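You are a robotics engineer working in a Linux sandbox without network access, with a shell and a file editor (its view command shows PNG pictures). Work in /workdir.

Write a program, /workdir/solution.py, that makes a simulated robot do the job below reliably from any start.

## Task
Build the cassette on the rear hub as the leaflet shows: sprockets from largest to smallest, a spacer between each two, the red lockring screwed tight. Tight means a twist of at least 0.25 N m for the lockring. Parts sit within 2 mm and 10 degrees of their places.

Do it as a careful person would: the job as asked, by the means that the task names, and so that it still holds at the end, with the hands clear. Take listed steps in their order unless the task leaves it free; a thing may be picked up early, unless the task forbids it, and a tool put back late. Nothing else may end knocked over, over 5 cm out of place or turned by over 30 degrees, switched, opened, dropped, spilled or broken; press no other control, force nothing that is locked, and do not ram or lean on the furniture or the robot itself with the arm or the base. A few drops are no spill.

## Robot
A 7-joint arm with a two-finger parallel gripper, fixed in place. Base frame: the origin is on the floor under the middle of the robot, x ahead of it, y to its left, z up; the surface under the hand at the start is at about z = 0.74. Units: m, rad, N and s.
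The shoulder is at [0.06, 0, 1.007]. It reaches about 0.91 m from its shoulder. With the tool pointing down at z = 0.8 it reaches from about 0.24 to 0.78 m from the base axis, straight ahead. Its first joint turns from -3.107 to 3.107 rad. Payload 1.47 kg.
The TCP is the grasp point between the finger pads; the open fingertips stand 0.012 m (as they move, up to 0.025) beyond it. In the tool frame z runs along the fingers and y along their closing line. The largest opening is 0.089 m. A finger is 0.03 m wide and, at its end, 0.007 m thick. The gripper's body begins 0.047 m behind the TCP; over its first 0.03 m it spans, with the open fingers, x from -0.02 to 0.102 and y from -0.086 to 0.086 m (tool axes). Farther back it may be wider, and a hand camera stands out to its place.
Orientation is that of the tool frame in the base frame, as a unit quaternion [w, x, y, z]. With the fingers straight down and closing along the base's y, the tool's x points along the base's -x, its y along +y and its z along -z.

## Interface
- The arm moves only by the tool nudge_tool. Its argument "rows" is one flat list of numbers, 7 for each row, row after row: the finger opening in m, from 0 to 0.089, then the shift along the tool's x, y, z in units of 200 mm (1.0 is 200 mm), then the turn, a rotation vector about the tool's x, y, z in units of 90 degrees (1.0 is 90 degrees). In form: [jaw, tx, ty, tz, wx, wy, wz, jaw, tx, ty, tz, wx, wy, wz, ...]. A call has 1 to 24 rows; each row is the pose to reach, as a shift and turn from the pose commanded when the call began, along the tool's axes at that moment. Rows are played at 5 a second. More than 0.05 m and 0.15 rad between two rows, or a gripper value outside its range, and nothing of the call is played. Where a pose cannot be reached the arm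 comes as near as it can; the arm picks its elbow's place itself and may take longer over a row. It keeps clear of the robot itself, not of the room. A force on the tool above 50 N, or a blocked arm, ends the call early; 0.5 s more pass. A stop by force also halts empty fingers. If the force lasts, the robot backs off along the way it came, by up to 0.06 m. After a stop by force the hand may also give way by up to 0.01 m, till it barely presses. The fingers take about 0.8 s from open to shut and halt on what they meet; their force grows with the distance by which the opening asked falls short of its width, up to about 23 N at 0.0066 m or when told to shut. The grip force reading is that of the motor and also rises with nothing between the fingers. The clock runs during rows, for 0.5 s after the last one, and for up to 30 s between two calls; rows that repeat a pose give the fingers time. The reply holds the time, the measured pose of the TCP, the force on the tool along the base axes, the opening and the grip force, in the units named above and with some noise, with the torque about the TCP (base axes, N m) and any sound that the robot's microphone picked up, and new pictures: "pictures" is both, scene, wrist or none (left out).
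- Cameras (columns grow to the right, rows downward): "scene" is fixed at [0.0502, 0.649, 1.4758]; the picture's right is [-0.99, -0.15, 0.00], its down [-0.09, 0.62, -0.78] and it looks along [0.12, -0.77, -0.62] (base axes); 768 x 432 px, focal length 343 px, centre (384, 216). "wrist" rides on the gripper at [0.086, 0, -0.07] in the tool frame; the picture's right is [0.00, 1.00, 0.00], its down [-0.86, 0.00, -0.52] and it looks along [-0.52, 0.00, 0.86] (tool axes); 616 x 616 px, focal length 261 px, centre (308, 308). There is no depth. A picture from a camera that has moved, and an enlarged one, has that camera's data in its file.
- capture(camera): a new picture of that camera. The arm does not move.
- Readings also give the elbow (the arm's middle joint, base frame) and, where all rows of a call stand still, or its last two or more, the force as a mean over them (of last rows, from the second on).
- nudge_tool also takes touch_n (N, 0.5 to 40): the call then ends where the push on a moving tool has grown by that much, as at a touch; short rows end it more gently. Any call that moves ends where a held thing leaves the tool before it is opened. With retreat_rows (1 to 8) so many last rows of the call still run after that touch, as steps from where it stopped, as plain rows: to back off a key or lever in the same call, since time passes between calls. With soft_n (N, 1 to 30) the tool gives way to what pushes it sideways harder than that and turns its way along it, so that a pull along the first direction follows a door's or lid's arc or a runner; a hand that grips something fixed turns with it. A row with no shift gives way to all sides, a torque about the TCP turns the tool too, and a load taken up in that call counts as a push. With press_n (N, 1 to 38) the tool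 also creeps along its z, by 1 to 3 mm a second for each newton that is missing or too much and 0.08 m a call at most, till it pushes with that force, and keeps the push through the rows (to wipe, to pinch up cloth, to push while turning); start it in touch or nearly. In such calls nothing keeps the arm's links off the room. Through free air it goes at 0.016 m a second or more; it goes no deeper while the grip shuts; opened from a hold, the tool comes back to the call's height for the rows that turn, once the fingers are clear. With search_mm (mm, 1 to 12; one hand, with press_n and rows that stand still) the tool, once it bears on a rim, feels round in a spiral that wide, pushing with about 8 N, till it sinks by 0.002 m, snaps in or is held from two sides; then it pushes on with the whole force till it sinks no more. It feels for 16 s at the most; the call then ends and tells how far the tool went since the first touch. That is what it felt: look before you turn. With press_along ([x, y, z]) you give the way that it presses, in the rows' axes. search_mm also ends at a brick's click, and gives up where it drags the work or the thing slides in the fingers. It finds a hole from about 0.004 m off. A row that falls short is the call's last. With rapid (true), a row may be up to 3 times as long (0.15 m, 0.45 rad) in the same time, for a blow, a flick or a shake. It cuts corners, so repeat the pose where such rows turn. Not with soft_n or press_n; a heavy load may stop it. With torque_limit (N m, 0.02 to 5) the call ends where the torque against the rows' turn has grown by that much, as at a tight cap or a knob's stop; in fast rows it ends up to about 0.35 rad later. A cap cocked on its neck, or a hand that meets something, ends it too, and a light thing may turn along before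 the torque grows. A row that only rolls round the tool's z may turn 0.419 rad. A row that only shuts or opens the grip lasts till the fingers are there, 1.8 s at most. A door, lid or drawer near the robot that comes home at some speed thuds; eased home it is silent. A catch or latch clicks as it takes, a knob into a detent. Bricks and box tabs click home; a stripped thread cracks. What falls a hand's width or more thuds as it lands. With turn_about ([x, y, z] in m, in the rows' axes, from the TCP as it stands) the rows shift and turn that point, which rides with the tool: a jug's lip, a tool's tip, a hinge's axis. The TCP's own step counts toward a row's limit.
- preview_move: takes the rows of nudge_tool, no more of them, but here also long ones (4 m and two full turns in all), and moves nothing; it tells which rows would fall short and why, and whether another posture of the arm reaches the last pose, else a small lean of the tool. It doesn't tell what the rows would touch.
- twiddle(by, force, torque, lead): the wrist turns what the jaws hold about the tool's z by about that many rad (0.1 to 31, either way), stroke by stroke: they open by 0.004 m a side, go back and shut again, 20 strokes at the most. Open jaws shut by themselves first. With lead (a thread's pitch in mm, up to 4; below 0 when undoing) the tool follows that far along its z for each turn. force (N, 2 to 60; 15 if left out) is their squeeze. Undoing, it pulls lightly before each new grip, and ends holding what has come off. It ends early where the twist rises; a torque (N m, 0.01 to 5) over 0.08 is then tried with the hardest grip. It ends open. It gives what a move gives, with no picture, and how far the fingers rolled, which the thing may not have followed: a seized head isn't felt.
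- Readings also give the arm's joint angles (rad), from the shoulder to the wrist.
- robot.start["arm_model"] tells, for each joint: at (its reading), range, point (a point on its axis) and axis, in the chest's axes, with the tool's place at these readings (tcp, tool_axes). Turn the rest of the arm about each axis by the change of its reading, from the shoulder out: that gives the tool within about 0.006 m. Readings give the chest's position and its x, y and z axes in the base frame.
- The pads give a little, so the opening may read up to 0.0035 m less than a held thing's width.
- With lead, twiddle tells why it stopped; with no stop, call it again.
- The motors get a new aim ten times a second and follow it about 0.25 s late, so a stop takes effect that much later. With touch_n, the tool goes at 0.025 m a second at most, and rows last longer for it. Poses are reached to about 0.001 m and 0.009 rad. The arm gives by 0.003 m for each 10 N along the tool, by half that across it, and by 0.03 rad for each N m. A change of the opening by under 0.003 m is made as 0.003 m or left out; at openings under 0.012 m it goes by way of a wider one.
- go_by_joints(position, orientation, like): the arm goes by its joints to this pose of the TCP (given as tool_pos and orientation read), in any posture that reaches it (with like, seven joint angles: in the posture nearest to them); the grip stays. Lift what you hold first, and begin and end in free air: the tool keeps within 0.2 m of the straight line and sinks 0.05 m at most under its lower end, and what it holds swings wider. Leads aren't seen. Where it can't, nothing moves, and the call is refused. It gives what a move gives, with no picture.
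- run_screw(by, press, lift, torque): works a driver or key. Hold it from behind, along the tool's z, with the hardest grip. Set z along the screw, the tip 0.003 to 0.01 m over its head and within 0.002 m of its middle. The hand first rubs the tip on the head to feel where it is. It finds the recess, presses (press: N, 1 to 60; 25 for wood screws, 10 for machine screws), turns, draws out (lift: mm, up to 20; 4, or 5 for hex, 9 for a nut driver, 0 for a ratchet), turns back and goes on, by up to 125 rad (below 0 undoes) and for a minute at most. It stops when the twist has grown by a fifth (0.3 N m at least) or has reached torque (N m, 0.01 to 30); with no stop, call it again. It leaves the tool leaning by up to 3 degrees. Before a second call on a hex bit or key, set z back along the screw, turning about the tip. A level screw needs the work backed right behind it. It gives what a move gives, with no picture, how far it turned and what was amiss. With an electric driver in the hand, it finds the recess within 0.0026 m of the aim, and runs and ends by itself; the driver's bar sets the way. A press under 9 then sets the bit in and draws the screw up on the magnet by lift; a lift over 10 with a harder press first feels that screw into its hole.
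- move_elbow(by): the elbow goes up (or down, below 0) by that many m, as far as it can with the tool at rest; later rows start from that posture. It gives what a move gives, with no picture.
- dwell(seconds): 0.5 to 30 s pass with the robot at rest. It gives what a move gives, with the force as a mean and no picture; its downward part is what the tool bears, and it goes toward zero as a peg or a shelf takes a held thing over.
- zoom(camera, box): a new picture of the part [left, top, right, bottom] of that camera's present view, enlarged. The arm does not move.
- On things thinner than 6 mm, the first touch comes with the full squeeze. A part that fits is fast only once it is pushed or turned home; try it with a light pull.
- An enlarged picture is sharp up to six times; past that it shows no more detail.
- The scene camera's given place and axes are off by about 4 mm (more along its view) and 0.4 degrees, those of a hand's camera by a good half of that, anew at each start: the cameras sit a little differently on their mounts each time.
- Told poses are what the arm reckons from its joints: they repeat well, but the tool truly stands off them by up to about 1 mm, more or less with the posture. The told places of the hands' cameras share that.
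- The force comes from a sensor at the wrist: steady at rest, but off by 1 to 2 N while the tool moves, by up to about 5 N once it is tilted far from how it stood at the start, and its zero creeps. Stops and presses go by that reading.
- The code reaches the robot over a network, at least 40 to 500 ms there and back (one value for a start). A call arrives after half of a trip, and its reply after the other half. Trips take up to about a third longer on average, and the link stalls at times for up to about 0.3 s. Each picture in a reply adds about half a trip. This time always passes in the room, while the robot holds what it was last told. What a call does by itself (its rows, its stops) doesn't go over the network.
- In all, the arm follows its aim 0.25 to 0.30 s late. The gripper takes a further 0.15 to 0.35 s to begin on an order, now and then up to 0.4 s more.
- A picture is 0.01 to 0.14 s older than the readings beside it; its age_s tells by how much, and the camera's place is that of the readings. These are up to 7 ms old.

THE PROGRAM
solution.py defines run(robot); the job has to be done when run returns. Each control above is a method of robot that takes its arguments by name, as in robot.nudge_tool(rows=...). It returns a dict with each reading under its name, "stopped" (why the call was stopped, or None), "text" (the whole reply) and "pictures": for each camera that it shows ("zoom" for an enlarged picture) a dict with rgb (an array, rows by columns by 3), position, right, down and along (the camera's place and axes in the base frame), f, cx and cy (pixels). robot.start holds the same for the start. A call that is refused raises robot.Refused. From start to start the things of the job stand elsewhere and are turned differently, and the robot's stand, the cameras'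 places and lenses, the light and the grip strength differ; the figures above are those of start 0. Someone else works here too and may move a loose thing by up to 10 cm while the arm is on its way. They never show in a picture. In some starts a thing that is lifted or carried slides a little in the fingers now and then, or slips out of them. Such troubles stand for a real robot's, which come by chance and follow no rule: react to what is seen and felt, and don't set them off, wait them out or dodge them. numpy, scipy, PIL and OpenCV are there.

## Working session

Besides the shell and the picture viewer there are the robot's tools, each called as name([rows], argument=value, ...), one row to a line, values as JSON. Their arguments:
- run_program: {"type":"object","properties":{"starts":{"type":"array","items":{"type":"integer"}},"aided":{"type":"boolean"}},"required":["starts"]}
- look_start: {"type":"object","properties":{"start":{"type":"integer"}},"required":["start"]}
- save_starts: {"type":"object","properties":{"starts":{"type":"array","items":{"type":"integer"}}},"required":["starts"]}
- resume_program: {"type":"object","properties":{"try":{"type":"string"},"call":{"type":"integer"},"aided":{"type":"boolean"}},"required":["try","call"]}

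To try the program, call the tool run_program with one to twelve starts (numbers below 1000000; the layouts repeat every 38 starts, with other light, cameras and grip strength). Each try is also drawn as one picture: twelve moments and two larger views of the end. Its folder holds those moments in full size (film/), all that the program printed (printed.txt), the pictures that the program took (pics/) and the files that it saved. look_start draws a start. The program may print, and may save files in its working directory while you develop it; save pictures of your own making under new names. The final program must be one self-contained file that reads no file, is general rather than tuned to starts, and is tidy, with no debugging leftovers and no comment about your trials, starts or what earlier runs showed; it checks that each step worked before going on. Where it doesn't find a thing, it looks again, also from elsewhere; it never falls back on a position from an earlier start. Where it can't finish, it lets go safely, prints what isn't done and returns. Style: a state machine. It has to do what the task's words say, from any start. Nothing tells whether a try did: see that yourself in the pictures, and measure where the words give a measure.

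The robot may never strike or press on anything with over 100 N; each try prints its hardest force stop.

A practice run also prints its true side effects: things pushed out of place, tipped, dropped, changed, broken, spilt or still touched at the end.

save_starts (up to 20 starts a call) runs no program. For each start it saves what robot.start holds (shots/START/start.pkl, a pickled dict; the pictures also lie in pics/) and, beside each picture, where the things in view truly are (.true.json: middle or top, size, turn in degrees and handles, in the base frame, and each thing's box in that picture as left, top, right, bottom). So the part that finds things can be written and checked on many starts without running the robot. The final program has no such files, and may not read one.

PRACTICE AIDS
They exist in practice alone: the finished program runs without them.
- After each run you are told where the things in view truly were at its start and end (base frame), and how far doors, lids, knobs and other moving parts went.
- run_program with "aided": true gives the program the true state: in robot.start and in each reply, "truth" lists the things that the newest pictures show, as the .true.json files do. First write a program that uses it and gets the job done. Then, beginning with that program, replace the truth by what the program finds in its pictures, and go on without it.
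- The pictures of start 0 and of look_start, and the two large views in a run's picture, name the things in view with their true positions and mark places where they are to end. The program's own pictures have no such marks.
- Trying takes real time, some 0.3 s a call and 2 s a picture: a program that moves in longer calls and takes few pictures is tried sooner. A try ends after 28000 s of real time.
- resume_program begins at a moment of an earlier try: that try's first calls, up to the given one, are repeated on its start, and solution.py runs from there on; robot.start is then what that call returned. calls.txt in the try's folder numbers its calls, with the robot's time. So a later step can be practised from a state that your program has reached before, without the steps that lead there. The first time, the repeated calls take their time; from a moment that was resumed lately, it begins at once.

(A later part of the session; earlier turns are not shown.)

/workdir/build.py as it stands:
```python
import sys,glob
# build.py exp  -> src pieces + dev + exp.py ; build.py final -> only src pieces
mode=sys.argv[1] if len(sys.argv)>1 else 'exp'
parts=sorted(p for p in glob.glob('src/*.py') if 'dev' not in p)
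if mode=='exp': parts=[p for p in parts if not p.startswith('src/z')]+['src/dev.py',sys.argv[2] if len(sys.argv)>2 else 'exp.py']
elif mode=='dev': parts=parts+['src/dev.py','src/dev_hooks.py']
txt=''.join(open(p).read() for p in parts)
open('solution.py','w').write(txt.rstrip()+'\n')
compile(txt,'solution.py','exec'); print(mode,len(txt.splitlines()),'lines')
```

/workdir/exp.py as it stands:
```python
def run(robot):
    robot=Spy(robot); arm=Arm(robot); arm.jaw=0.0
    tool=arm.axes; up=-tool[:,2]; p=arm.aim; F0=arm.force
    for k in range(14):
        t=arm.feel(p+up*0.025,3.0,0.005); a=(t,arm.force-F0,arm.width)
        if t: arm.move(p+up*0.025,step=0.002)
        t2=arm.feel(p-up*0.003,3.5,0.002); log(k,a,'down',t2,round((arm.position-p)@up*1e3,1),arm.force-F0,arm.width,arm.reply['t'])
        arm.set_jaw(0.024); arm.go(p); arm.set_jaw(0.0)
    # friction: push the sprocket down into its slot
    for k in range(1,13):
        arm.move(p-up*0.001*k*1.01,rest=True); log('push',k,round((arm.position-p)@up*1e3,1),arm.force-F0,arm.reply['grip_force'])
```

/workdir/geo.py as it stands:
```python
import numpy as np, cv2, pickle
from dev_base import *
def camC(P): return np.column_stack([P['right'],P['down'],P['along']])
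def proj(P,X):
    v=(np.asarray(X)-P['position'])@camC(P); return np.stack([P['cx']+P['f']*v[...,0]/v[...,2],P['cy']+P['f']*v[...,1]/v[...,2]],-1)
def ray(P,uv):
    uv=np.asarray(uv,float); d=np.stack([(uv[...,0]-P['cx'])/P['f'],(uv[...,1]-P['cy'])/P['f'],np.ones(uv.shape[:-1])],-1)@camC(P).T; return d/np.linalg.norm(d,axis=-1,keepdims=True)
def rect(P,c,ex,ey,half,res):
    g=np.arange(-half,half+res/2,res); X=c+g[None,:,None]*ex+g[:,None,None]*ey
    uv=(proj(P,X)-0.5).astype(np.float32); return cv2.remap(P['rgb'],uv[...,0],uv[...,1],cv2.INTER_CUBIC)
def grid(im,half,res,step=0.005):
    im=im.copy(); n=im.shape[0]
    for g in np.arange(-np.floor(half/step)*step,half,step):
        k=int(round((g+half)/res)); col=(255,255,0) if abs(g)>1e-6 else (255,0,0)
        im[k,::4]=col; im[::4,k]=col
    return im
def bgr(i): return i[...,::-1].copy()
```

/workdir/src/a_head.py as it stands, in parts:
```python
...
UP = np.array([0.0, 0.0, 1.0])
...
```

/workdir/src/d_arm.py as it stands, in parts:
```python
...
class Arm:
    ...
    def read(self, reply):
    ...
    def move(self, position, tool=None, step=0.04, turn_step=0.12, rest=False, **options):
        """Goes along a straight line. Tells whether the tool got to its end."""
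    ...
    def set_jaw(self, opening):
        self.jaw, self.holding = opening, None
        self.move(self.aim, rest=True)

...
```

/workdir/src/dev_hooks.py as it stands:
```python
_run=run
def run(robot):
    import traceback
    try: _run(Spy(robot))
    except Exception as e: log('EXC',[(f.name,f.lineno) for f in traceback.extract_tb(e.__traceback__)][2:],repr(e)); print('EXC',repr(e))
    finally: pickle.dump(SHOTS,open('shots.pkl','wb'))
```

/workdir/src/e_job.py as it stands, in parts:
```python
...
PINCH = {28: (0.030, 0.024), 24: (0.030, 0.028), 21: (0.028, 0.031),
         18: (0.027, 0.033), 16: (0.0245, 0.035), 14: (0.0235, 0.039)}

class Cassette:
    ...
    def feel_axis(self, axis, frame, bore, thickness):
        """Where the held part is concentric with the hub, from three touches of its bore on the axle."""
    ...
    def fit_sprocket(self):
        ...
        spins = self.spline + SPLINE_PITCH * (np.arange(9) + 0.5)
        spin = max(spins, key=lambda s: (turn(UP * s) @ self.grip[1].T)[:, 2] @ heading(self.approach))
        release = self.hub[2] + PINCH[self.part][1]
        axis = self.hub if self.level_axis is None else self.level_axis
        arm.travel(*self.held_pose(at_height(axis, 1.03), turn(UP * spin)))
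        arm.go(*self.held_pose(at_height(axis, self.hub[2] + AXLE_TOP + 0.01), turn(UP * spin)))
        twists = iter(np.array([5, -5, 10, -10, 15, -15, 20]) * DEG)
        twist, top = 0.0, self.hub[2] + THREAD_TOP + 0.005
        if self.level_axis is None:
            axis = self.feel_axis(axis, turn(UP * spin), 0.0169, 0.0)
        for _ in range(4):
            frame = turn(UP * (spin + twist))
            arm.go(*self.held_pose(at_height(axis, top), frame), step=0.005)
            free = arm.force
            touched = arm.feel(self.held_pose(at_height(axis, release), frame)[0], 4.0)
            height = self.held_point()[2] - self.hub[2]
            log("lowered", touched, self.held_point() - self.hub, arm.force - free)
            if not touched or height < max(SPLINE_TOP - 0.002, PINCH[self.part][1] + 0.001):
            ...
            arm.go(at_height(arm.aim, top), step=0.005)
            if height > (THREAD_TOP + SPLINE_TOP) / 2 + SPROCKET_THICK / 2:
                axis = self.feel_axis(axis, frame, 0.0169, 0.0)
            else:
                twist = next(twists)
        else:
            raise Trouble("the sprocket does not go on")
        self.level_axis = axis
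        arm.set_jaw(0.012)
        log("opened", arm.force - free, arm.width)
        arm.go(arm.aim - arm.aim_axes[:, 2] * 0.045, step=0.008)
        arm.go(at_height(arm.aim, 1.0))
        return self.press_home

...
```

```bash
cd /workdir && cat src/c1_hub.py src/c2_parts.py lib.py mont.py; cat t_col.py | head -30; ls runs
```

```text
def find_holes(view, guess, reach):
    """The flange's middle and the pixels of its spoke holes, or None."""
    plan = Plan(view, guess, reach + 0.03, 0.0002)
    light = cv2.GaussianBlur(plan.light, (0, 0), 1.2)
    patch = cv2.getStructuringElement(cv2.MORPH_ELLIPSE, (21, 21))
    dark = cv2.morphologyEx(light, cv2.MORPH_BLACKHAT, patch)
    spots = []
    _, labels, stats, _ = cv2.connectedComponentsWithStats((dark > 0.35).astype(np.uint8))
    for label, (left, top, width, height, area) in enumerate(stats):
        if 55 < area < 220 and area > 0.62 * width * height and 0.72 < width / height < 1.38:
            box = np.s_[top:top + height, left:left + width]
            weight = (labels[box] == label) * np.minimum(dark[box], 0.6 * dark[box].max())
            spots.append((plan.points[box] * weight[..., None]).sum((0, 1)) / weight.sum())
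    spots = np.array(spots).reshape(-1, 3)
    flat = spots[:, 0] + 1j * spots[:, 1]
    best, best_middle = np.zeros(len(flat), bool), None
    for i, j in zip(*np.nonzero(abs(abs(flat[:, None] - flat) - 0.021) < 0.013)):
        chord = flat[j] - flat[i]
        middle = flat[i] + chord / 2 + 1j * chord * np.sqrt(HOLE_CIRCLE ** 2 / abs(chord) ** 2 - 0.25)
        ring = middle + (flat[i] - middle) * np.exp(2j * np.pi * np.arange(HOLE_COUNT) / HOLE_COUNT)
        fits = abs(flat[:, None] - ring).min(1) < 0.0009
        if fits.sum() > best.sum():
            best, best_middle = fits, middle
    if best.sum() < 6:
        return None
    return np.array([best_middle.real, best_middle.imag, guess[2]]), view.pixel(spots[best])


def solve_hub(sightings, guess):
    """The flange's middle, the bearing of a hole and the camera's mount error from
    several (view, hole pixels)."""
    def spokes(values):
        for view, pixels in sightings:
            view.set_mount(values[4:])
            places = view.on_level(pixels, values[2]) - values[:3]
            yield places[:, 0] + 1j * places[:, 1]

    def misfit(values):
        seen = np.concatenate(list(spokes(values)))
        slip = wrap(np.angle(seen) - values[3], 2 * np.pi / HOLE_COUNT)
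        return np.r_[(abs(seen) - HOLE_CIRCLE) / 0.0004, slip * HOLE_CIRCLE / 0.0004,
                     (values[2] - FLANGE_Z) / 0.0005, values[4:7] / 0.002, values[7:] / 0.004]

    values = np.r_[guess, np.zeros(7)]
    phases = [np.exp(1j * HOLE_COUNT * np.angle(s - ring_middle(s))).sum() for s in spokes(values)]
    values[3] = np.angle(sum(phases)) / HOLE_COUNT
    values = least_squares(lambda v: np.r_[np.concatenate([abs(s) for s in spokes(np.r_[v, 0, 0, 0])])
                                           - HOLE_CIRCLE, 0.1 * v[4:], v[2:4] - values[2:4]],
                           values[:7], x_scale=0.001).x
    fit = least_squares(misfit, np.r_[values, 0, 0, 0], x_scale=0.001, loss="soft_l1")
    return fit.x[:3], fit.x[3], fit.x[4:], np.median(abs(fit.fun)) * 0.0004


def ring_middle(points):
    """The middle of the circle through these points of the complex plane."""
    x, y, _ = np.linalg.lstsq(np.c_[2 * points.real, 2 * points.imag, np.ones(len(points))],
                              abs(points) ** 2, rcond=None)[0]
    return x + 1j * y


def spline_evidence(view, flange, phase):
    """How strongly upright edges show where splines at this bearing would have them."""
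    light = cv2.GaussianBlur(np.log(view.rgb.mean(-1) + 6), (0, 0), 1.0)
    middles = phase + SPLINE_PITCH * np.arange(9)
    middles = middles[abs(wrap(middles - bearing(view.eye - flange))) < 50 * DEG]
    angles = (middles[:, None, None] + np.array([-SPLINE_HALF, SPLINE_HALF])[:, None]
              + np.linspace(-2.5, 2.5, 11) * DEG)[..., None]
    heights = np.linspace(SEAT + 0.004, SPLINE_TOP - 0.004, 40)
    points = flange + np.stack(np.broadcast_arrays(
        SPLINE_RADIUS * np.cos(angles), SPLINE_RADIUS * np.sin(angles), heights), -1)
    return np.ptp(view.sample(light, points).mean(-1), axis=-1).mean()




def sprocket_outline(teeth):
    """Points along a sprocket's rim and bore and the outward normals there, as complex numbers.
    A normal is as long as its piece of the outline."""
    shares = np.r_[-TOOTH_SHARES[::-1], TOOTH_SHARES[:-1]]
    rises = np.r_[TOOTH_RISES[::-1], TOOTH_RISES[:-1]]
    rim = (pitch_radius(teeth) + rises) * np.exp(2j * np.pi * (np.arange(teeth)[:, None] + shares) / teeth)
    bore = (np.array([0.0166, 0.0166, 0.0177, 0.0177])
            * np.exp(1j * DEG * (40 * np.arange(9)[:, None] + np.array([-10, 10, 10.3, 29.7]))))
    points, normals = [], []
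    for corners in (rim.ravel(), bore.ravel()[::-1]):
        sides = np.roll(corners, -1) - corners
        for share in (0.25, 0.75):
            points.append(corners + share * sides)
            normals.append(-0.5j * sides)
    return np.concatenate(points), np.concatenate(normals)


def upright(yaw, lean=0.0, spin=0.0):
    """A standing sprocket's axes: x towards a tooth of its bore, z out of its numbered face."""
    right = heading(yaw)
    return turn(right * lean) @ np.column_stack([right, UP, np.cross(right, UP)]) @ turn(UP * spin)


def fit_sprocket(view, teeth, middle, yaw, lean, reach):
    """A standing sprocket's middle, yaw, lean and spin from its bright upper edges, and how
    clearly these show. The view has to look down on its numbered face."""
    pale = np.log(view.rgb.min(-1) + 15)
    pixel = np.linalg.norm(middle - view.eye) / view.focal
    points, normals = (np.c_[z.real, z.imag, 0 * z.real] for z in sprocket_outline(teeth))
    frame = upright(yaw, lean, RACK_SPIN)
    weights = normals @ frame.T @ unit(view.eye - middle)
    lengths = np.linalg.norm(normals, axis=1)
    shown = (weights > 0.25 * lengths) & ((middle + points @ frame.T)[:, 2] > TABLE_Z + 0.03)
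    points, outward = points[shown], normals[shown] / lengths[shown, None]
    weights = weights[shown] / weights[shown].sum()
    face = UP * SPROCKET_THICK / 2

    def contrast(image, gap, middles, frame):
        probes = np.array([points + side * face + way * gap * outward
                           for side, way in ((1, 1), (1, -1), (-1, -1), (-1, 1))])
        values = view.sample(image, middles[..., None, None, :] + probes @ frame.T)
        steps = np.tanh(2 * (values[..., 0::2, :] - values[..., 1::2, :]))
        return steps.mean(-2) @ weights

    soft = cv2.GaussianBlur(pale, (0, 0), 0.0005 / pixel)
    line = np.arange(-reach, reach + 1e-6, 0.001)
    grid = (middle + line[:, None, None] * heading(yaw) + line[:, None] * heading(yaw + np.pi / 2)).reshape(-1, 3)
    tries = []
    for swing in np.array([-3, 0, 3]) * DEG:
        scores = contrast(soft, 0.0009, grid, upright(yaw + swing, lean, RACK_SPIN))
        tries.append((scores.max(), np.r_[grid[scores.argmax()], yaw + swing, lean, RACK_SPIN]))
    values = max(tries, key=lambda t: t[0])[1]
    scale = np.r_[[0.001] * 3, [0.001 / pitch_radius(teeth)] * 3]
    for image, gap in ((soft, 0.0009), (cv2.GaussianBlur(pale, (0, 0), 0.00025 / pixel), 0.0005)):
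        def loss(steps):
            v = values + steps * scale
            return (0.01 * ((v[2] - middle[2]) / 0.001) ** 2 + 0.002 * ((v[4] - lean) / (3 * DEG)) ** 2
                    - contrast(image, gap, v[:3], upright(*v[3:])))
        fit = minimize(loss, np.zeros(6), method="Nelder-Mead", options=dict(
            initial_simplex=np.vstack([np.zeros(6), 0.6 * np.eye(6)]), xatol=0.01, fatol=1e-4))
        values = values + fit.x * scale
    return values[:3], values[3], values[4], values[5], -fit.fun


def find_rings(view, middle, half, red, floor=RAIL_Z, step=0.001):
    """Lying spacers, or red lockrings, as (clearness, middle of the underside), best first."""
    plan = Plan(view, at_height(middle, floor + (LOCKRING_THICK / 2 if red else SPACER_THICK)), half, step)
    colour = plan.red if red else plan.grey
    radius = np.hypot(*plan.offsets(0.027))
    inner = LOCKRING_INNER if red else SPACER_INNER
    band = ramp(radius, inner - step, inner + step) * ramp(-radius, -RING_OUTER - step, step - RING_OUTER)
    beside = (abs(radius - (inner + RING_OUTER) / 2) < 0.007) * (1 - band)
    score = mean_under(colour, band) - mean_under(colour, beside)
    rings = []
    for value, column, row in peaks(score, 0.03 / step, 8):
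        if value > 0.4:
            top = np.maximum(score - 0.85 * value, 0) * (
                np.linalg.norm(plan.points - plan.point(column, row), axis=-1) < 0.005)
            rings.append((value, at_height((plan.points * top[..., None]).sum((0, 1)) / top.sum(), floor)))
    return rings
import pickle,glob,sys,time
exec(''.join(open(p).read() for p in sorted(glob.glob('/workdir/src/*.py')) if 'dev' not in p and not p.startswith('/workdir/src/z')))
from mont import mont
np.set_printoptions(precision=4,suppress=True,linewidth=170)
def load(run):
    S=pickle.load(open(f'runs/{run}/shots.pkl','rb'))
    m=[x for x in S if x['tag']=='solved']
    return S,(m[0]['mount'] if m else np.zeros(6))
def rectv(v,c,ex,ey,hx,hy,res):
    X,Y=np.meshgrid(np.arange(-hx,hx,res),np.arange(hy,-hy,-res))
    return np.clip(v.warp(c+X[...,None]*ex+Y[...,None]*ey),0,255).astype(np.uint8)[...,::-1].copy()
def bgr(v): return v.picture['rgb'][...,::-1].copy()
def dots(im,px,col=(0,255,0),r=1):
    for p in np.reshape(px,(-1,2)): cv2.circle(im,(int((p[0]-.5)*16),int((p[1]-.5)*16)),int(r*16),col,-1,cv2.LINE_AA,4)
    return im
import sys, cv2, numpy as np
def mont(files, cols, out, scale=1.0, crop=None):
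    ims=[]
    for f in files:
        im=cv2.imread(f) if isinstance(f,str) else f
        if crop: im=im[crop[1]:crop[3],crop[0]:crop[2]]
        if scale!=1: im=cv2.resize(im,None,fx=scale,fy=scale,interpolation=cv2.INTER_AREA if scale<1 else cv2.INTER_CUBIC)
        ims.append(im)
    h=max(i.shape[0] for i in ims); w=max(i.shape[1] for i in ims)
    rows=(len(ims)+cols-1)//cols
    M=np.zeros((rows*h,cols*w,3),np.uint8)
    for k,i in enumerate(ims):
        M[k//cols*h:k//cols*h+i.shape[0],k%cols*w:k%cols*w+i.shape[1]]=i
    cv2.imwrite(out,M)
from geo import *; from mont import mont
import json
def truth(i):
    t={}
    for c in ('wrist','scene'):
        for x in json.load(open(f'shots/{i}/pics/000_{c}.true.json'))['things']: t[(x['name'],tuple(x['centre']))]=x
    return list(t.values())
if __name__=='__main__':
  ims=[]
  for i in range(38):
    T=truth(i); d=pickle.load(open(f'shots/{i}/start.pkl','rb'))
    S=[x for x in T if 'tooth' in x['name']]; c=np.mean([x['centre'] for x in S],0); yaw=np.mean([x['yaw'] for x in S])
    loc={x['name'].split()[0]:np.round((Rz(-np.radians(yaw))@(np.array(x['centre'])-c))[:2]*1000).astype(int).tolist()+[x['tilt']] for x in S}
    Rg=[x for x in T if x['name'] in('sprocket spacer','lockring')]; c=np.mean([x['centre'] for x in Rg],0); yaw=np.mean([x['yaw'] for x in Rg])
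    if i%6==0: print(i,loc.values(),[np.round((Rz(-np.radians(yaw))@(np.array(x['centre'])-c))[:2]*1000).astype(int).tolist() for x in Rg])
    if i in (7,8,21,22,30,14):
      for cam in ('wrist','scene'):
        P=d['pictures'][cam]; im=rect(P,np.array([0.45,0,0.748]),np.array([0,-1.,0]),np.array([-1.,0,0]),0.85,0.004)[85:340]
        ims.append(bgr(im))
  mont(ims,4,'v/m1.png')
003_start0
004_start0
005_start0
006_start0
007_start0
008_start0
009_start0
010_start1
010_start13
010_start14
010_start16
010_start21
010_start22
010_start30
010_start8
011_start1
011_start16
011_start21
011_start8
012_start1
013_start0
013_start1
013_start8
014_start8
015_start1
016_start8
017_start0
017_start8
018_start0
019_start0
019_start8
020_start8
021_start8
```

```bash
cd /workdir && python3 build.py dev && cat runs/019_start0/log.txt | cut -c1-170 | tail -50
```

```text
dev 904 lines
[182] opened [-0.34 -0.07  2.12] 0.0115
[187] snap before press
[189] pressed True 0.0011 [-0.42 -0.07  1.25] 0.0381
[190] == part spacer
[192] ring (0.8068132400512695, array([ 0.6045, -0.4091,  0.757 ])) [-0.0019  0.0005  0.    ]
[197] gripped 0.0413
[202] lowered True [-0.0014  0.0003  0.0289] 0.0049 [ 0.73  1.08 -0.2 ]
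[206] snap before press
[208] pressed True 0.0006 [-0.48  0.34  0.93] 0.0374
[209] == part 16
[211] sprocket [ 0.616  -0.0125  0.7833] [288.2819  -0.2814  10.037 ] 0.8155
[216] weight [ 0.05 -0.12  0.  ] 0.0021 slant 0.0
[221] lowered False [-0.0007 -0.0006  0.0383] [-0.05  0.31  2.17]
[222] opened [-0.28  0.15  3.35] 0.0119
[227] snap before press
[229] pressed True 0.0009 [-0.3  -0.03  1.37] 0.0381
[230] == part spacer
[232] ring (0.7017691731452942, array([ 0.4987, -0.4262,  0.757 ])) [-0.0018  0.0007  0.    ]
[237] gripped 0.0413
[242] lowered True [-0.001  -0.0007  0.0346] 0.0052 [-0.14  0.46  0.54]
[246] snap before press
[248] pressed False 0.0002 [-1.95  0.57  5.67] 0.0381
[249] == part 14
[251] sprocket [0.5765 0.1062 0.7791] [288.6607  -0.3332   9.5789] 0.6969
[256] weight [-0.37 -0.05  0.22] 0.0021 slant 0.0
[261] lowered True [-0.0001 -0.0001  0.0434] [0.05 0.15 1.54]
[268] felt [-0.0027 -0.0024  0.    ] 0.0114
[271] lowered True [-0.0025 -0.0027  0.0428] [0.05 0.29 1.36]
[278] felt [-0.0019 -0.002   0.    ] 0.0105
[281] lowered True [-0.0011 -0.002   0.0427] [-0.33 -0.07  1.79]
[288] felt [-0.0015 -0.0018  0.    ] 0.0106
[291] lowered True [-0.0023 -0.0021  0.0429] [-0.16  0.05  1.5 ]
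[298] felt [-0.0016 -0.0019  0.    ] 0.0109
[301] lowered True [-0.002  -0.0016  0.0428] [ 0.11 -0.06  1.7 ]
[308] felt [-0.0015 -0.002   0.    ] 0.0108
[311] lowered True [-0.0016 -0.0026  0.0431] [ 0.11 -0.15  1.33]
[318] felt [-0.0014 -0.0019  0.    ] 0.0107
[321] lowered True [-0.0008 -0.0014  0.0428] [-0.27  0.06  1.2 ]
[328] felt [-0.0019 -0.0022  0.    ] 0.0108
[331] lowered True [-0.0024 -0.0021  0.0428] [ 0.21 -0.31  1.  ]
[338] felt [-0.0014 -0.002   0.    ] 0.0109
[341] lowered True [-0.0014 -0.0019  0.043 ] [ 0.28 -0.16  1.41]
[348] felt [-0.0015 -0.0022  0.    ] 0.0112
[351] lowered True [-0.0013 -0.0025  0.0429] [0.13 0.04 0.96]
[358] felt [-0.001  -0.0015  0.    ] 0.0112
[361] lowered True [-0.0009 -0.0016  0.043 ] [ 0.08 -0.15  1.23]
[368] felt [-0.0019 -0.0026  0.    ] 0.0113
[371] lowered True [-0.0017 -0.0026  0.0429] [0.16 0.21 1.25]
[378] felt [-0.0006 -0.0015  0.    ] 0.0115
[379] EXC [('fit_sprocket', 754)] Trouble('the sprocket does not go on')
```

run_program(starts=[0])

```text
start 0: the program ran to its end; ended at 910 s after 393 calls; force stops 0; side effects: cs cog14 is still touched; picture: runs/022_start0/film.png
truly, at the start (base frame, m): twenty-eight tooth sprocket middle [0.709, 0.019, 0.806], turned -72.0 degrees; sprocket spacer middle [0.586, -0.303, 0.759], turned -125.0 degrees; twenty-four tooth sprocket middle [0.67, 0.138, 0.798], turned -72.0 degrees; sprocket spacer middle [0.543, -0.365, 0.759], turned -125.0 degrees; twenty-one tooth sprocket middle [0.623, 0.122, 0.793], turned -72.0 degrees; sprocket spacer middle [0.499, -0.426, 0.759], turned -125.0 degrees; eighteen tooth sprocket middle [0.663, 0.003, 0.787], turned -72.0 degrees; sprocket spacer middle [0.648, -0.347, 0.759], turned -125.0 degrees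; sixteen tooth sprocket middle [0.617, -0.012, 0.783], turned -71.0 degrees; sprocket spacer middle [0.605, -0.409, 0.759], turned -125.0 degrees; fourteen tooth sprocket middle [0.577, 0.107, 0.779], turned -71.0 degrees; lockring middle [0.561, -0.47, 0.761], turned -125.0 degrees
truly, at the end (base frame, m): twenty-eight tooth sprocket middle [0.66, -0.2, 0.859], turned 150.0 degrees; twenty-four tooth sprocket middle [0.66, -0.2, 0.864], turned 150.0 degrees; twenty-one tooth sprocket middle [0.66, -0.2, 0.87], turned 151.0 degrees; sprocket spacer middle [0.66, -0.2, 0.883], turned -58.0 degrees; eighteen tooth sprocket middle [0.66, -0.199, 0.875], turned 150.0 degrees; sixteen tooth sprocket middle [0.66, -0.199, 0.881], turned 151.0 degrees; sprocket spacer middle [0.66, -0.2, 0.878], turned -58.0 degrees; fourteen tooth sprocket middle [0.66, -0.199, 0.9], turned 151.0 degrees; lockring middle [0.561, -0.47, 0.761], turned -125.0 degrees; spacer board middle [0.574, -0.387, 0.748], turned -125.0 degrees; leaflet middle [0.877, -0.244, 0.873], turned -93.0 degrees; sprocket rack middle [0.645, 0.061, 0.751], turned -71.0 degrees
EXC Trouble('the sprocket does not go on')
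```

```bash
cd /workdir && cat runs/022_start0/log.txt | cut -c1-170 | tail -22; awk '$1>=335 && $1<=362' runs/022_start0/trace.txt | cut -c1-250
```

```text
[315] lowered False [-0.0008 -0.0012  0.0372] [-0.74  0.04  3.56]
[316] opened [-0.94 -0.2   3.78] 0.0119
[321] snap before press
[323] pressed True 0.001 [-0.01  0.09  0.97] 0.0381
[324] == part spacer
[326] ring (0.7026205062866211, array([ 0.4987, -0.4263,  0.757 ])) [-0.0018  0.0006  0.    ]
[331] gripped 0.0413
[336] lowered True [-0.0003  0.0001  0.0344] 0.005 [-0.24 -0.11  0.72]
[340] snap before press
[342] pressed False 0.0002 [-1.42  0.62  5.68] 0.0381
[343] == part 14
[345] sprocket [0.5767 0.1062 0.7793] [288.5861  -0.3021   9.6285] 0.7121
[350] weight [-0.36 -0.12  0.17] 0.0021 slant 0.0
[355] lowered True [-0.0006 -0.0012  0.0426] [ 0.14 -0.12  2.02]
[362] felt [-0.0011 -0.0014  0.    ] 0.012 [ 0. -0.  0.  0.]
[365] lowered True [-0.0012 -0.0017  0.0426] [-0.01  0.08  1.34]
[372] felt [-0.0011 -0.0011  0.    ] 0.0122 [ 0.     -0.      0.      0.0001]
[375] lowered True [-0.0018 -0.0012  0.0426] [ 0.04 -0.01  1.04]
[382] felt [-0.0008 -0.0007  0.    ] 0.0127 [ 0.0001 -0.      0.0001  0.0004]
[385] lowered True [-0.0009 -0.0006  0.0427] [-0.07  0.18  1.11]
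[392] felt [-0.001 -0.001  0.   ] 0.0126 [ 0.0001 -0.      0.0001  0.0003]
[393] EXC [('fit_sprocket', 758)] Trouble('the sprocket does not go on')
335 nudge_tool {} (6, [0.0, 0.0, 0.0, 18.0, 0.0, 0.0, 0.0]) -> 776.3 [0.6596, -0.2003, 0.9168] F [0.04, -0.19, -0.52] T [0.03, -0.04, -0.01] w 0.0413 J  
336 nudge_tool {'touch_n': 2.5} (16, [0.0, 0.0, 0.0, 15.6, 0.0, 0.0, 0.0]) -> 780.0 [0.6597, -0.2003, 0.9059] F [-0.2, -0.3, 0.2] T [0.04, -0.02, -0.01] w 0.0413 J  stopped in row 14: the force on the tool changed by as much as was asked; the command
337 nudge_tool {} (3, [52.0, 0.0, 0.0, 0.0, 0.0, 0.0, 0.0]) -> 781.8 [0.6598, -0.2004, 0.906] F [0.02, -0.34, -0.32] T [0.05, -0.02, 0.0] w 0.0514 J  
338 nudge_tool {} (3, [52.0, 0.0, 0.0, -23.9, 0.0, 0.0, 0.0]) -> 783.2 [0.6598, -0.1999, 0.9296] F [-0.14, -0.19, -0.28] T [0.05, -0.05, -0.01] w 0.0514 J  
339 nudge_tool {} (3, [38.0, 0.7, -0.0, 0.9, 0.0, 0.0, -0.0]) -> 785.1 [0.6598, -0.1999, 0.9294] F [-0.08, -0.32, -0.48] T [0.04, -0.04, -0.01] w 0.0374 J  
340 zoom {'camera': 'wrist'}  -> None None F None T None w None J  
341 nudge_tool {'touch_n': 4.0} (22, [38.0, 0.0, 0.0, 21.1, 0.0, 0.0, 0.0]) -> 790.7 [0.6603, -0.2008, 0.9093] F [-0.3, 0.0, 2.5] T [0.01, 0.06, -0.01] w 0.0374 J  
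342 nudge_tool {'touch_n': 4.0} (3, [38.0, 0.0, 0.0, 2.9, 0.0, 0.0, 0.0]) -> 792.1 [0.6606, -0.2009, 0.9091] F [-1.5, 0.3, 5.2] T [0.01, 0.12, -0.02] w 0.0381 J  
343 nudge_tool {} (5, [38.0, 0.0, 0.0, -70.1, 0.0, 0.0, 0.0]) -> 793.9 [0.6601, -0.2003, 0.9754] F [0.0, -0.33, -0.39] T [0.04, -0.02, -0.01] w 0.0374 J  
344 go_by_joints {}  -> 797.9 [0.4616, -0.0223, 0.9801] F [0.2, -0.3, -0.8] T [0.05, -0.01, -0.01] w 0.0374 J [-0.045, -0.234, -0.01, 2.25, -0.003, 1.126, -1.946] 
345 zoom {'camera': 'wrist'}  -> None None F None T None w None J  
346 go_by_joints {}  -> 800.0 [0.5777, 0.1067, 0.975] F [0.1, -0.3, -0.7] T [0.04, -0.03, -0.01] w 0.0374 J [0.182, 0.195, 0.024, 1.777, -0.007, 1.176, -1.686] 
347 nudge_tool {} (6, [24.0, -0.0, 0.7, 130.8, 0.0, 0.0, 0.0]) -> 801.9 [0.577, 0.1061, 0.8444] F [0.31, -0.16, -1.01] T [0.03, -0.02, -0.01] w 0.0245 J  
348 nudge_tool {'touch_n': 3.0} (6, [24.0, -0.0, 0.0, 17.0, 0.0, 0.0, 0.0]) -> 803.9 [0.5771, 0.106, 0.8274] F [0.1, -0.4, -0.3] T [0.06, -0.02, -0.01] w 0.0245 J  
349 nudge_tool {} (3, [0.0, 0.0, 0.0, 0.0, 0.0, 0.0, 0.0]) -> 805.9 [0.5771, 0.1059, 0.8276] F [0.07, -0.46, -0.24] T [0.07, 0.0, -0.01] w 0.0021 J  
350 nudge_tool {} (8, [0.0, 0.0, -0.0, -25.0, 0.0, 0.0, 0.0]) -> 808.3 [0.5776, 0.106, 0.8525] F [-0.05, -0.28, -0.84] T [0.05, -0.03, -0.01] w 0.0021 J  
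351 nudge_tool {} (10, [0.0, 0.0, -0.9, -177.8, 0.0, 0.0, 0.0]) -> 811.1 [0.5766, 0.1061, 1.0308] F [0.02, -0.25, -0.58] T [0.04, -0.01, -0.01] w 0.0021 J  
352 go_by_joints {}  -> 814.2 [0.6283, -0.2386, 1.0306] F [0.1, -1.6, -0.4] T [-0.05, -0.06, 0.14] w 0.0021 J [-0.808, 0.611, -0.014, 1.595, 1.503, 1.677, -0.639] 
353 nudge_tool {} (5, [0.0, -0.0, 115.2, -0.0, 0.0, 0.0, 0.0]) -> 816.0 [0.6282, -0.2384, 0.9148] F [0.23, -1.88, -0.96] T [-0.04, -0.07, 0.18] w 0.0021 J  
354 nudge_tool {} (6, [0.0, -0.0, 17.0, -0.0, 0.0, 0.0, 0.0]) -> 818.1 [0.6285, -0.2383, 0.8981] F [0.06, -1.58, -0.62] T [-0.04, -0.07, 0.12] w 0.0021 J  
355 nudge_tool {'touch_n': 4.0} (8, [0.0, -0.0, 7.0, -0.0, 0.0, 0.0, 0.0]) -> 820.4 [0.6287, -0.2383, 0.8944] F [0.2, -1.7, 1.4] T [-0.04, -0.08, 0.16] w 0.0021 J  stopped in row 8: the force on the tool changed by as much as was asked; the commanded
356 nudge_tool {} (3, [0.0, 0.0, -3.4, 0.0, 0.0, 0.0, 0.0]) -> 821.8 [0.6287, -0.2382, 0.8972] F [0.04, -1.51, -0.63] T [-0.03, -0.08, 0.13] w 0.0021 J  
357 nudge_tool {} (3, [0.0, -0.3, -3.6, -0.4, 0.1, -0.2, -0.2]) -> 823.2 [0.6277, -0.2381, 0.9009] F [0.26, -1.74, -0.76] T [0.0, -0.1, 0.17] w 0.0021 J  
358 nudge_tool {'touch_n': 1.5} (22, [0.0, -21.7, -0.0, -3.8, 0.0, 0.0, 0.0]) -> 826.9 [0.6177, -0.2326, 0.9006] F [0.6, -1.9, -0.6] T [-0.03, -0.08, 0.2] w 0.0021 J  stopped in row 15: the force on the tool changed by as much as was asked; the comma
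359 nudge_tool {} (5, [0.0, 11.8, 0.0, 2.1, 0.0, 0.0, -0.0]) -> 828.7 [0.628, -0.2387, 0.9012] F [0.23, -1.62, -0.51] T [-0.05, -0.06, 0.14] w 0.0021 J  
360 nudge_tool {'touch_n': 1.5} (22, [0.0, -0.0, -0.0, -21.0, 0.0, 0.0, 0.0]) -> 832.4 [0.6204, -0.2476, 0.9011] F [0.4, -1.3, -0.4] T [-0.04, -0.06, 0.18] w 0.0021 J  stopped in row 15: the force on the tool changed by as much as was asked; the comm
361 nudge_tool {} (5, [0.0, -0.0, 0.0, 12.1, 0.0, 0.0, -0.0]) -> 834.2 [0.628, -0.2381, 0.9009] F [0.36, -1.76, -0.57] T [-0.05, -0.07, 0.2] w 0.0021 J  
362 nudge_tool {'touch_n': 1.5} (22, [0.0, 20.7, 0.0, -3.7, 0.0, 0.0, 0.0]) -> 837.9 [0.6361, -0.2477, 0.9013] F [-0.1, -1.1, -0.4] T [-0.04, -0.07, 0.15] w 0.0021 J  stopped in row 15: the force on the tool changed by as much as was asked; the comma
```

View /workdir/runs/022_start0/film.png

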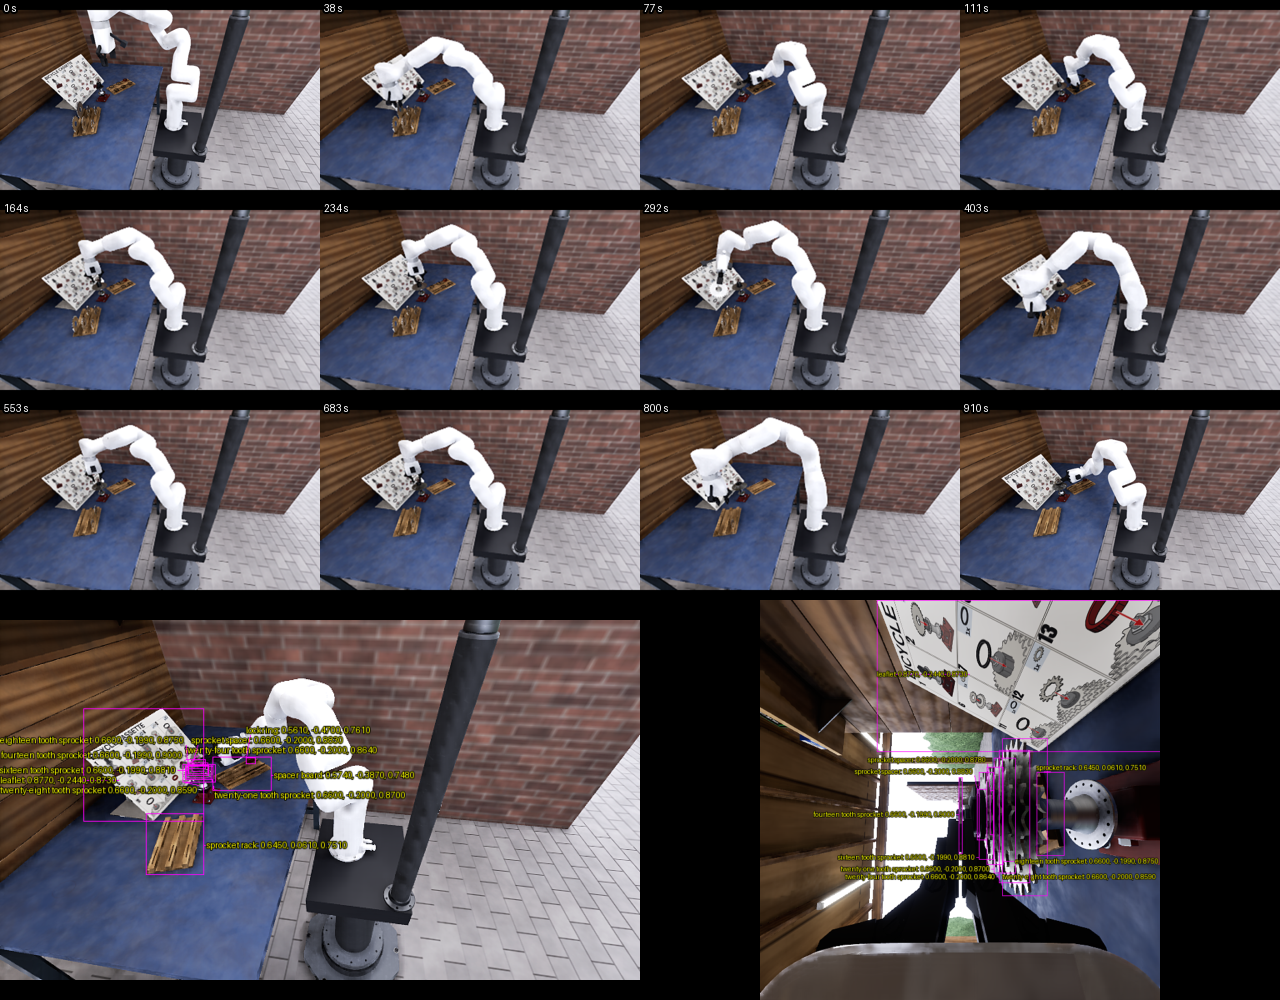

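```bash
cd /workdir && python3 - <<'E'
s=open('src/e_job.py').read()
s=s.replace("16: (0.0245, 0.035), 14: (0.0235, 0.039)}","16: (0.0245, 0.038), 14: (0.0225, 0.0435)}")
s=s.replace("        if self.level_axis is None:\n            axis = self.feel_axis(axis, turn","        if self.level_axis is None or self.part == 14:\n            axis = self.feel_axis(axis, turn")
s=s.replace("        arm.set_jaw(0.012)\n","        arm.jaw, arm.holding = 0.012, None\n        arm.move(arm.aim + UP * (0.003 if self.part < 18 else 0.0), rest=True)\n")
open('src/e_job.py','w').write(s)
E
python3 build.py dev; grep -n "lowered\|opened\|pressed" runs/022_start0/log.txt | cut -c1-120 | head -40
```

```text
dev 905 lines
7:[41] lowered False [-0.0006 -0.0005  0.0232] [ 0.08  0.06 -0.24]
8:[42] opened [ 0.46 -0.04 -1.56] 0.0129
10:[50] pressed True 0.0009 [-0.29  0.37  1.02] 0.0381
15:[70] lowered True [0.0004 0.0004 0.035 ] 0.0272 [-0.33 -0.01  0.15]
17:[80] lowered True [-0.0006  0.0001  0.0332] 0.0254 [-0.29 -0.12  0.02]
19:[90] lowered True [-0.0004  0.0002  0.0331] 0.0253 [-0.06  0.01 -0.24]
21:[100] lowered True [-0.0004  0.0001  0.033 ] 0.0252 [-0.58  0.11 -0.26]
23:[111] lowered True [-0.0008 -0.0002  0.0126] 0.0048 [-0.24  0.2   0.48]
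25:[117] pressed True 0.0009 [-0.25  0.06  0.84] 0.0374
29:[132] lowered False [-0.0005 -0.0003  0.0283] [-0.11  0.01 -0.19]
30:[133] opened [ 0.18 -0.08  0.26] 0.0119
32:[140] pressed True 0.0007 [0.01 0.22 0.95] 0.0381
36:[153] lowered True [-0.0007 -0.0002  0.0333] 0.0201 [-0.14  0.34 -0.03]
38:[163] lowered True [-0.0005  0.0004  0.0298] 0.0166 [-0.44 -0.28  0.32]
40:[169] pressed True 0.0007 [-0.01  0.13  1.25] 0.0385
44:[182] lowered True [-0.0002 -0.0011  0.0401] [-0.34 -0.12 -0.21]
46:[192] lowered False [-0.0004 -0.001   0.0312] [-0.23  0.37 -0.07]
47:[193] opened [-0.31  0.23  1.72] 0.0115
49:[200] pressed True 0.0009 [-0.69  0.07  0.74] 0.0381
53:[214] lowered True [-0.0003  0.      0.0239] 0.0053 [-0.2  -0.39  0.21]
55:[220] pressed True 0.0007 [-0.21 -0.12  1.32] 0.0374
59:[235] lowered False [-0.0006 -0.0003  0.0338] [-1.38  2.62  1.33]
60:[236] opened [-0.06  0.93  2.53] 0.0115
62:[243] pressed True 0.001 [-0.21 -0.21  0.91] 0.0381
66:[256] lowered True [-0.0008  0.0004  0.033 ] 0.009 [-0.19  0.15 -0.04]
68:[266] lowered True [-0.0006  0.0002  0.0329] 0.0089 [-0.15  0.05  0.13]
70:[276] lowered True [-0.0007  0.0005  0.0327] 0.0087 [-0.67 -0.06 -0.24]
72:[286] lowered True [-0.0006  0.0002  0.033 ] 0.009 [-0.05 -0.21 -0.21]
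74:[296] lowered True [-0.0007  0.0004  0.0293] 0.0053 [-0.08  0.02  0.69]
76:[302] pressed True 0.0008 [-0.46  0.13  1.56] 0.0374
80:[315] lowered False [-0.0008 -0.0012  0.0372] [-0.74  0.04  3.56]
81:[316] opened [-0.94 -0.2   3.78] 0.0119
83:[323] pressed True 0.001 [-0.01  0.09  0.97] 0.0381
87:[336] lowered True [-0.0003  0.0001  0.0344] 0.005 [-0.24 -0.11  0.72]
89:[342] pressed False 0.0002 [-1.42  0.62  5.68] 0.0381
93:[355] lowered True [-0.0006 -0.0012  0.0426] [ 0.14 -0.12  2.02]
95:[365] lowered True [-0.0012 -0.0017  0.0426] [-0.01  0.08  1.34]
97:[375] lowered True [-0.0018 -0.0012  0.0426] [ 0.04 -0.01  1.04]
99:[385] lowered True [-0.0009 -0.0006  0.0427] [-0.07  0.18  1.11]
```

run_program(starts=[2])

```text
start 2: the program ran to its end; ended at 591 s after 286 calls; force stops 0; side effects: none; picture: runs/023_start2/film.png
truly, at the start (base frame, m): twenty-eight tooth sprocket middle [0.721, 0.147, 0.806], turned -76.0 degrees; sprocket spacer middle [0.599, -0.173, 0.759], turned -114.0 degrees; twenty-four tooth sprocket middle [0.69, 0.268, 0.798], turned -76.0 degrees; sprocket spacer middle [0.568, -0.241, 0.759], turned -114.0 degrees; twenty-one tooth sprocket middle [0.642, 0.256, 0.793], turned -76.0 degrees; sprocket spacer middle [0.538, -0.309, 0.759], turned -114.0 degrees; eighteen tooth sprocket middle [0.673, 0.135, 0.787], turned -76.0 degrees; sprocket spacer middle [0.669, -0.204, 0.759], turned -114.0 degrees; sixteen tooth sprocket middle [0.626, 0.123, 0.783], turned -76.0 degrees; sprocket spacer middle [0.638, -0.272, 0.759], turned -114.0 degrees; fourteen tooth sprocket middle [0.595, 0.244, 0.779], turned -76.0 degrees; lockring middle [0.607, -0.341, 0.761], turned -114.0 degrees
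truly, at the end (base frame, m): twenty-eight tooth sprocket middle [0.71, -0.05, 0.859], turned 151.0 degrees; twenty-four tooth sprocket middle [0.71, -0.05, 0.864], turned 150.0 degrees; twenty-one tooth sprocket middle [0.71, -0.05, 0.87], turned 150.0 degrees; sprocket spacer middle [0.71, -0.05, 0.883], turned -43.0 degrees; eighteen tooth sprocket middle [0.71, -0.05, 0.875], turned 149.0 degrees; sixteen tooth sprocket middle [0.71, -0.05, 0.881], turned 149.0 degrees; fourteen tooth sprocket middle [0.554, 0.234, 0.746], turned -86.0 degrees; lockring middle [0.607, -0.341, 0.761], turned -114.0 degrees; sprocket rack middle [0.66, 0.194, 0.751], turned -76.0 degrees; leaflet middle [0.888, 0.09, 0.873], turned -89.0 degrees
EXC AssertionError()
```

```bash
cd /workdir; cut -c1-130 runs/023_start2/log.txt | grep -v snap | tail -32; awk '$1>=272' runs/023_start2/trace.txt | cut -c1-230
```

```text
[183] pressed True 0.0001 [-0.17  0.03  0.93] 0.0385
[184] == part 18
[186] sprocket [0.6732 0.1346 0.7875] [284.398    2.5835  10.1037] 0.6462
[191] weight [-0.24  0.02 -0.6 ] 0.0021 slant 0.0
[196] lowered True [-0.0012  0.0009  0.0412] [-0.04  0.1   1.68]
[203] felt [-0.0032 -0.0029  0.    ] 0.0116 [-0.     -0.     -0.     -0.0002]
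[206] lowered False [-0.003  -0.003   0.0333] [-0.28 -0.01  0.68]
[207] opened [-0.26 -0.23  2.17] 0.0117
[214] pressed True 0.0003 [-0.46  0.07  1.51] 0.038
[215] == part spacer
[217] ring (0.9194666147232056, array([ 0.5684, -0.2407,  0.757 ])) [0.0007 0.0032 0.    ]
[222] gripped 0.0411
[227] lowered True [-0.0002  0.0003  0.0318] 0.0078 [ 0.81 -0.53 -0.27]
[233] pressed True 0.0001 [-0.27  0.01  1.01] 0.0377
[234] == part 16
[236] sprocket [0.627  0.123  0.7834] [284.358   -0.0435  10.0948] 0.8299
[241] weight [-0.23  0.   -0.21] 0.0021 slant 0.0
[246] lowered False [-0.0034 -0.0028  0.0391] [-0.41 -0.17  3.06]
[247] opened [-0.36 -0.24  1.5 ] 0.0117
[254] pressed True 0.0004 [-0.3   0.1   1.34] 0.038
[255] == part spacer
[257] ring (0.9235948324203491, array([ 0.5376, -0.3087,  0.757 ])) [0.0012 0.0037 0.    ]
[262] gripped 0.0411
[267] lowered True [-0.0005  0.0008  0.034 ] 0.0046 [-0.59 -0.31  0.37]
[273] pressed True -0.0001 [-0.65 -0.18  1.24] 0.0377
[274] == part 14
[276] sprocket [0.5953 0.2441 0.7792] [284.531   -0.13     9.8616] 0.8095
[281] weight [-0.16 -0.15 -0.03] 0.0021 slant 0.0
[282] SLIP pick_sprocket [0.5951 0.2441 0.9702] 585.9
[284] == part 14
[286] sprocket [0.5809 0.2499 0.7791] [280.705    5.7054   8.6078] 0.1363
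[286] EXC [('find_sprocket', 672)] AssertionError()
272 nudge_tool {'touch_n': 4.0} (22, [38.0, 0.0, 0.0, 21.1, 0.0, 0.0, 0.0]) -> 568.2 [0.7101, -0.0498, 0.9093] F [-0.5, 0.2, 1.6] T [-0.03, -0.03, 0.0] w 0.0377 J  
273 nudge_tool {'touch_n': 4.0} (3, [38.0, 0.0, 0.0, 2.9, 0.0, 0.0, 0.0]) -> 569.7 [0.71, -0.0498, 0.9093] F [-0.9, -0.2, 1.0] T [0.02, -0.06, 0.0] w 0.0377 J  stopped in row 3: the force on the tool changed by as much as was aske
274 nudge_tool {} (5, [38.0, 0.0, 0.0, -66.7, 0.0, 0.0, 0.0]) -> 571.3 [0.7103, -0.05, 0.9756] F [-0.27, 0.01, 0.02] T [-0.04, -0.02, 0.01] w 0.0377 J  
275 go_by_joints {}  -> 574.6 [0.4715, 0.1235, 0.9799] F [-0.1, -0.1, -0.1] T [0.01, -0.02, 0.01] w 0.0377 J [0.222, -0.143, 0.066, 2.161, 0.012, 1.121, -1.538] 
276 zoom {'camera': 'wrist'}  -> None None F None T None w None J  
277 go_by_joints {}  -> 576.6 [0.5956, 0.2448, 0.9749] F [-0.3, -0.2, -0.4] T [0.02, -0.05, 0.01] w 0.0377 J [0.41, 0.408, 0.024, 1.478, -0.014, 1.26, -1.389] 
278 nudge_tool {} (6, [24.0, -0.0, 0.3, 130.8, 0.0, 0.0, 0.0]) -> 578.4 [0.5955, 0.2439, 0.8441] F [0.05, 0.0, -0.56] T [0.02, -0.05, 0.01] w 0.0237 J  
279 nudge_tool {'touch_n': 3.0} (7, [24.0, 0.0, -0.0, 18.0, 0.0, 0.0, 0.0]) -> 580.5 [0.596, 0.2439, 0.8265] F [-0.1, -0.1, 0.1] T [0.02, -0.03, 0.01] w 0.0237 J  
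280 nudge_tool {} (3, [0.0, 0.0, 0.0, 0.0, 0.0, 0.0, 0.0]) -> 582.3 [0.596, 0.2439, 0.8266] F [-0.23, -0.14, -0.01] T [0.02, -0.03, 0.01] w 0.0021 J  
281 nudge_tool {} (7, [0.0, 0.0, 0.0, -25.0, 0.0, 0.0, 0.0]) -> 584.3 [0.5956, 0.244, 0.8515] F [-0.11, -0.15, -0.59] T [0.03, -0.02, 0.0] w 0.0021 J  
282 nudge_tool {} (10, [0.0, 0.0, -0.4, -178.9, 0.0, 0.0, 0.0]) -> 585.9 [0.5951, 0.2441, 0.9702] F [-0.2, -0.1, -0.1] T [0.01, -0.03, 0.0] w 0.0 J  stopped in row 6: the held thing left the tool; the commanded pose is now the mea
283 nudge_tool {} (3, [24.0, 0.0, 0.0, 0.0, 0.0, 0.0, 0.0]) -> 587.5 [0.5951, 0.2442, 0.9702] F [-0.1, -0.12, -0.29] T [0.03, -0.01, 0.0] w 0.0239 J  
284 nudge_tool {} (4, [24.0, 0.0, -0.1, -29.8, 0.0, 0.0, 0.0]) -> 588.9 [0.595, 0.2443, 1.0005] F [-0.21, -0.19, -0.16] T [0.05, -0.04, 0.01] w 0.0239 J  
285 go_by_joints {}  -> 590.5 [0.4714, 0.1228, 0.9808] F [0.1, -0.2, 0.0] T [0.03, 0.02, 0.0] w 0.0239 J [0.279, -0.143, 0.01, 2.159, 0.002, 1.122, -1.531] 
286 zoom {'camera': 'wrist'}  -> None None F None T None w None J  
```

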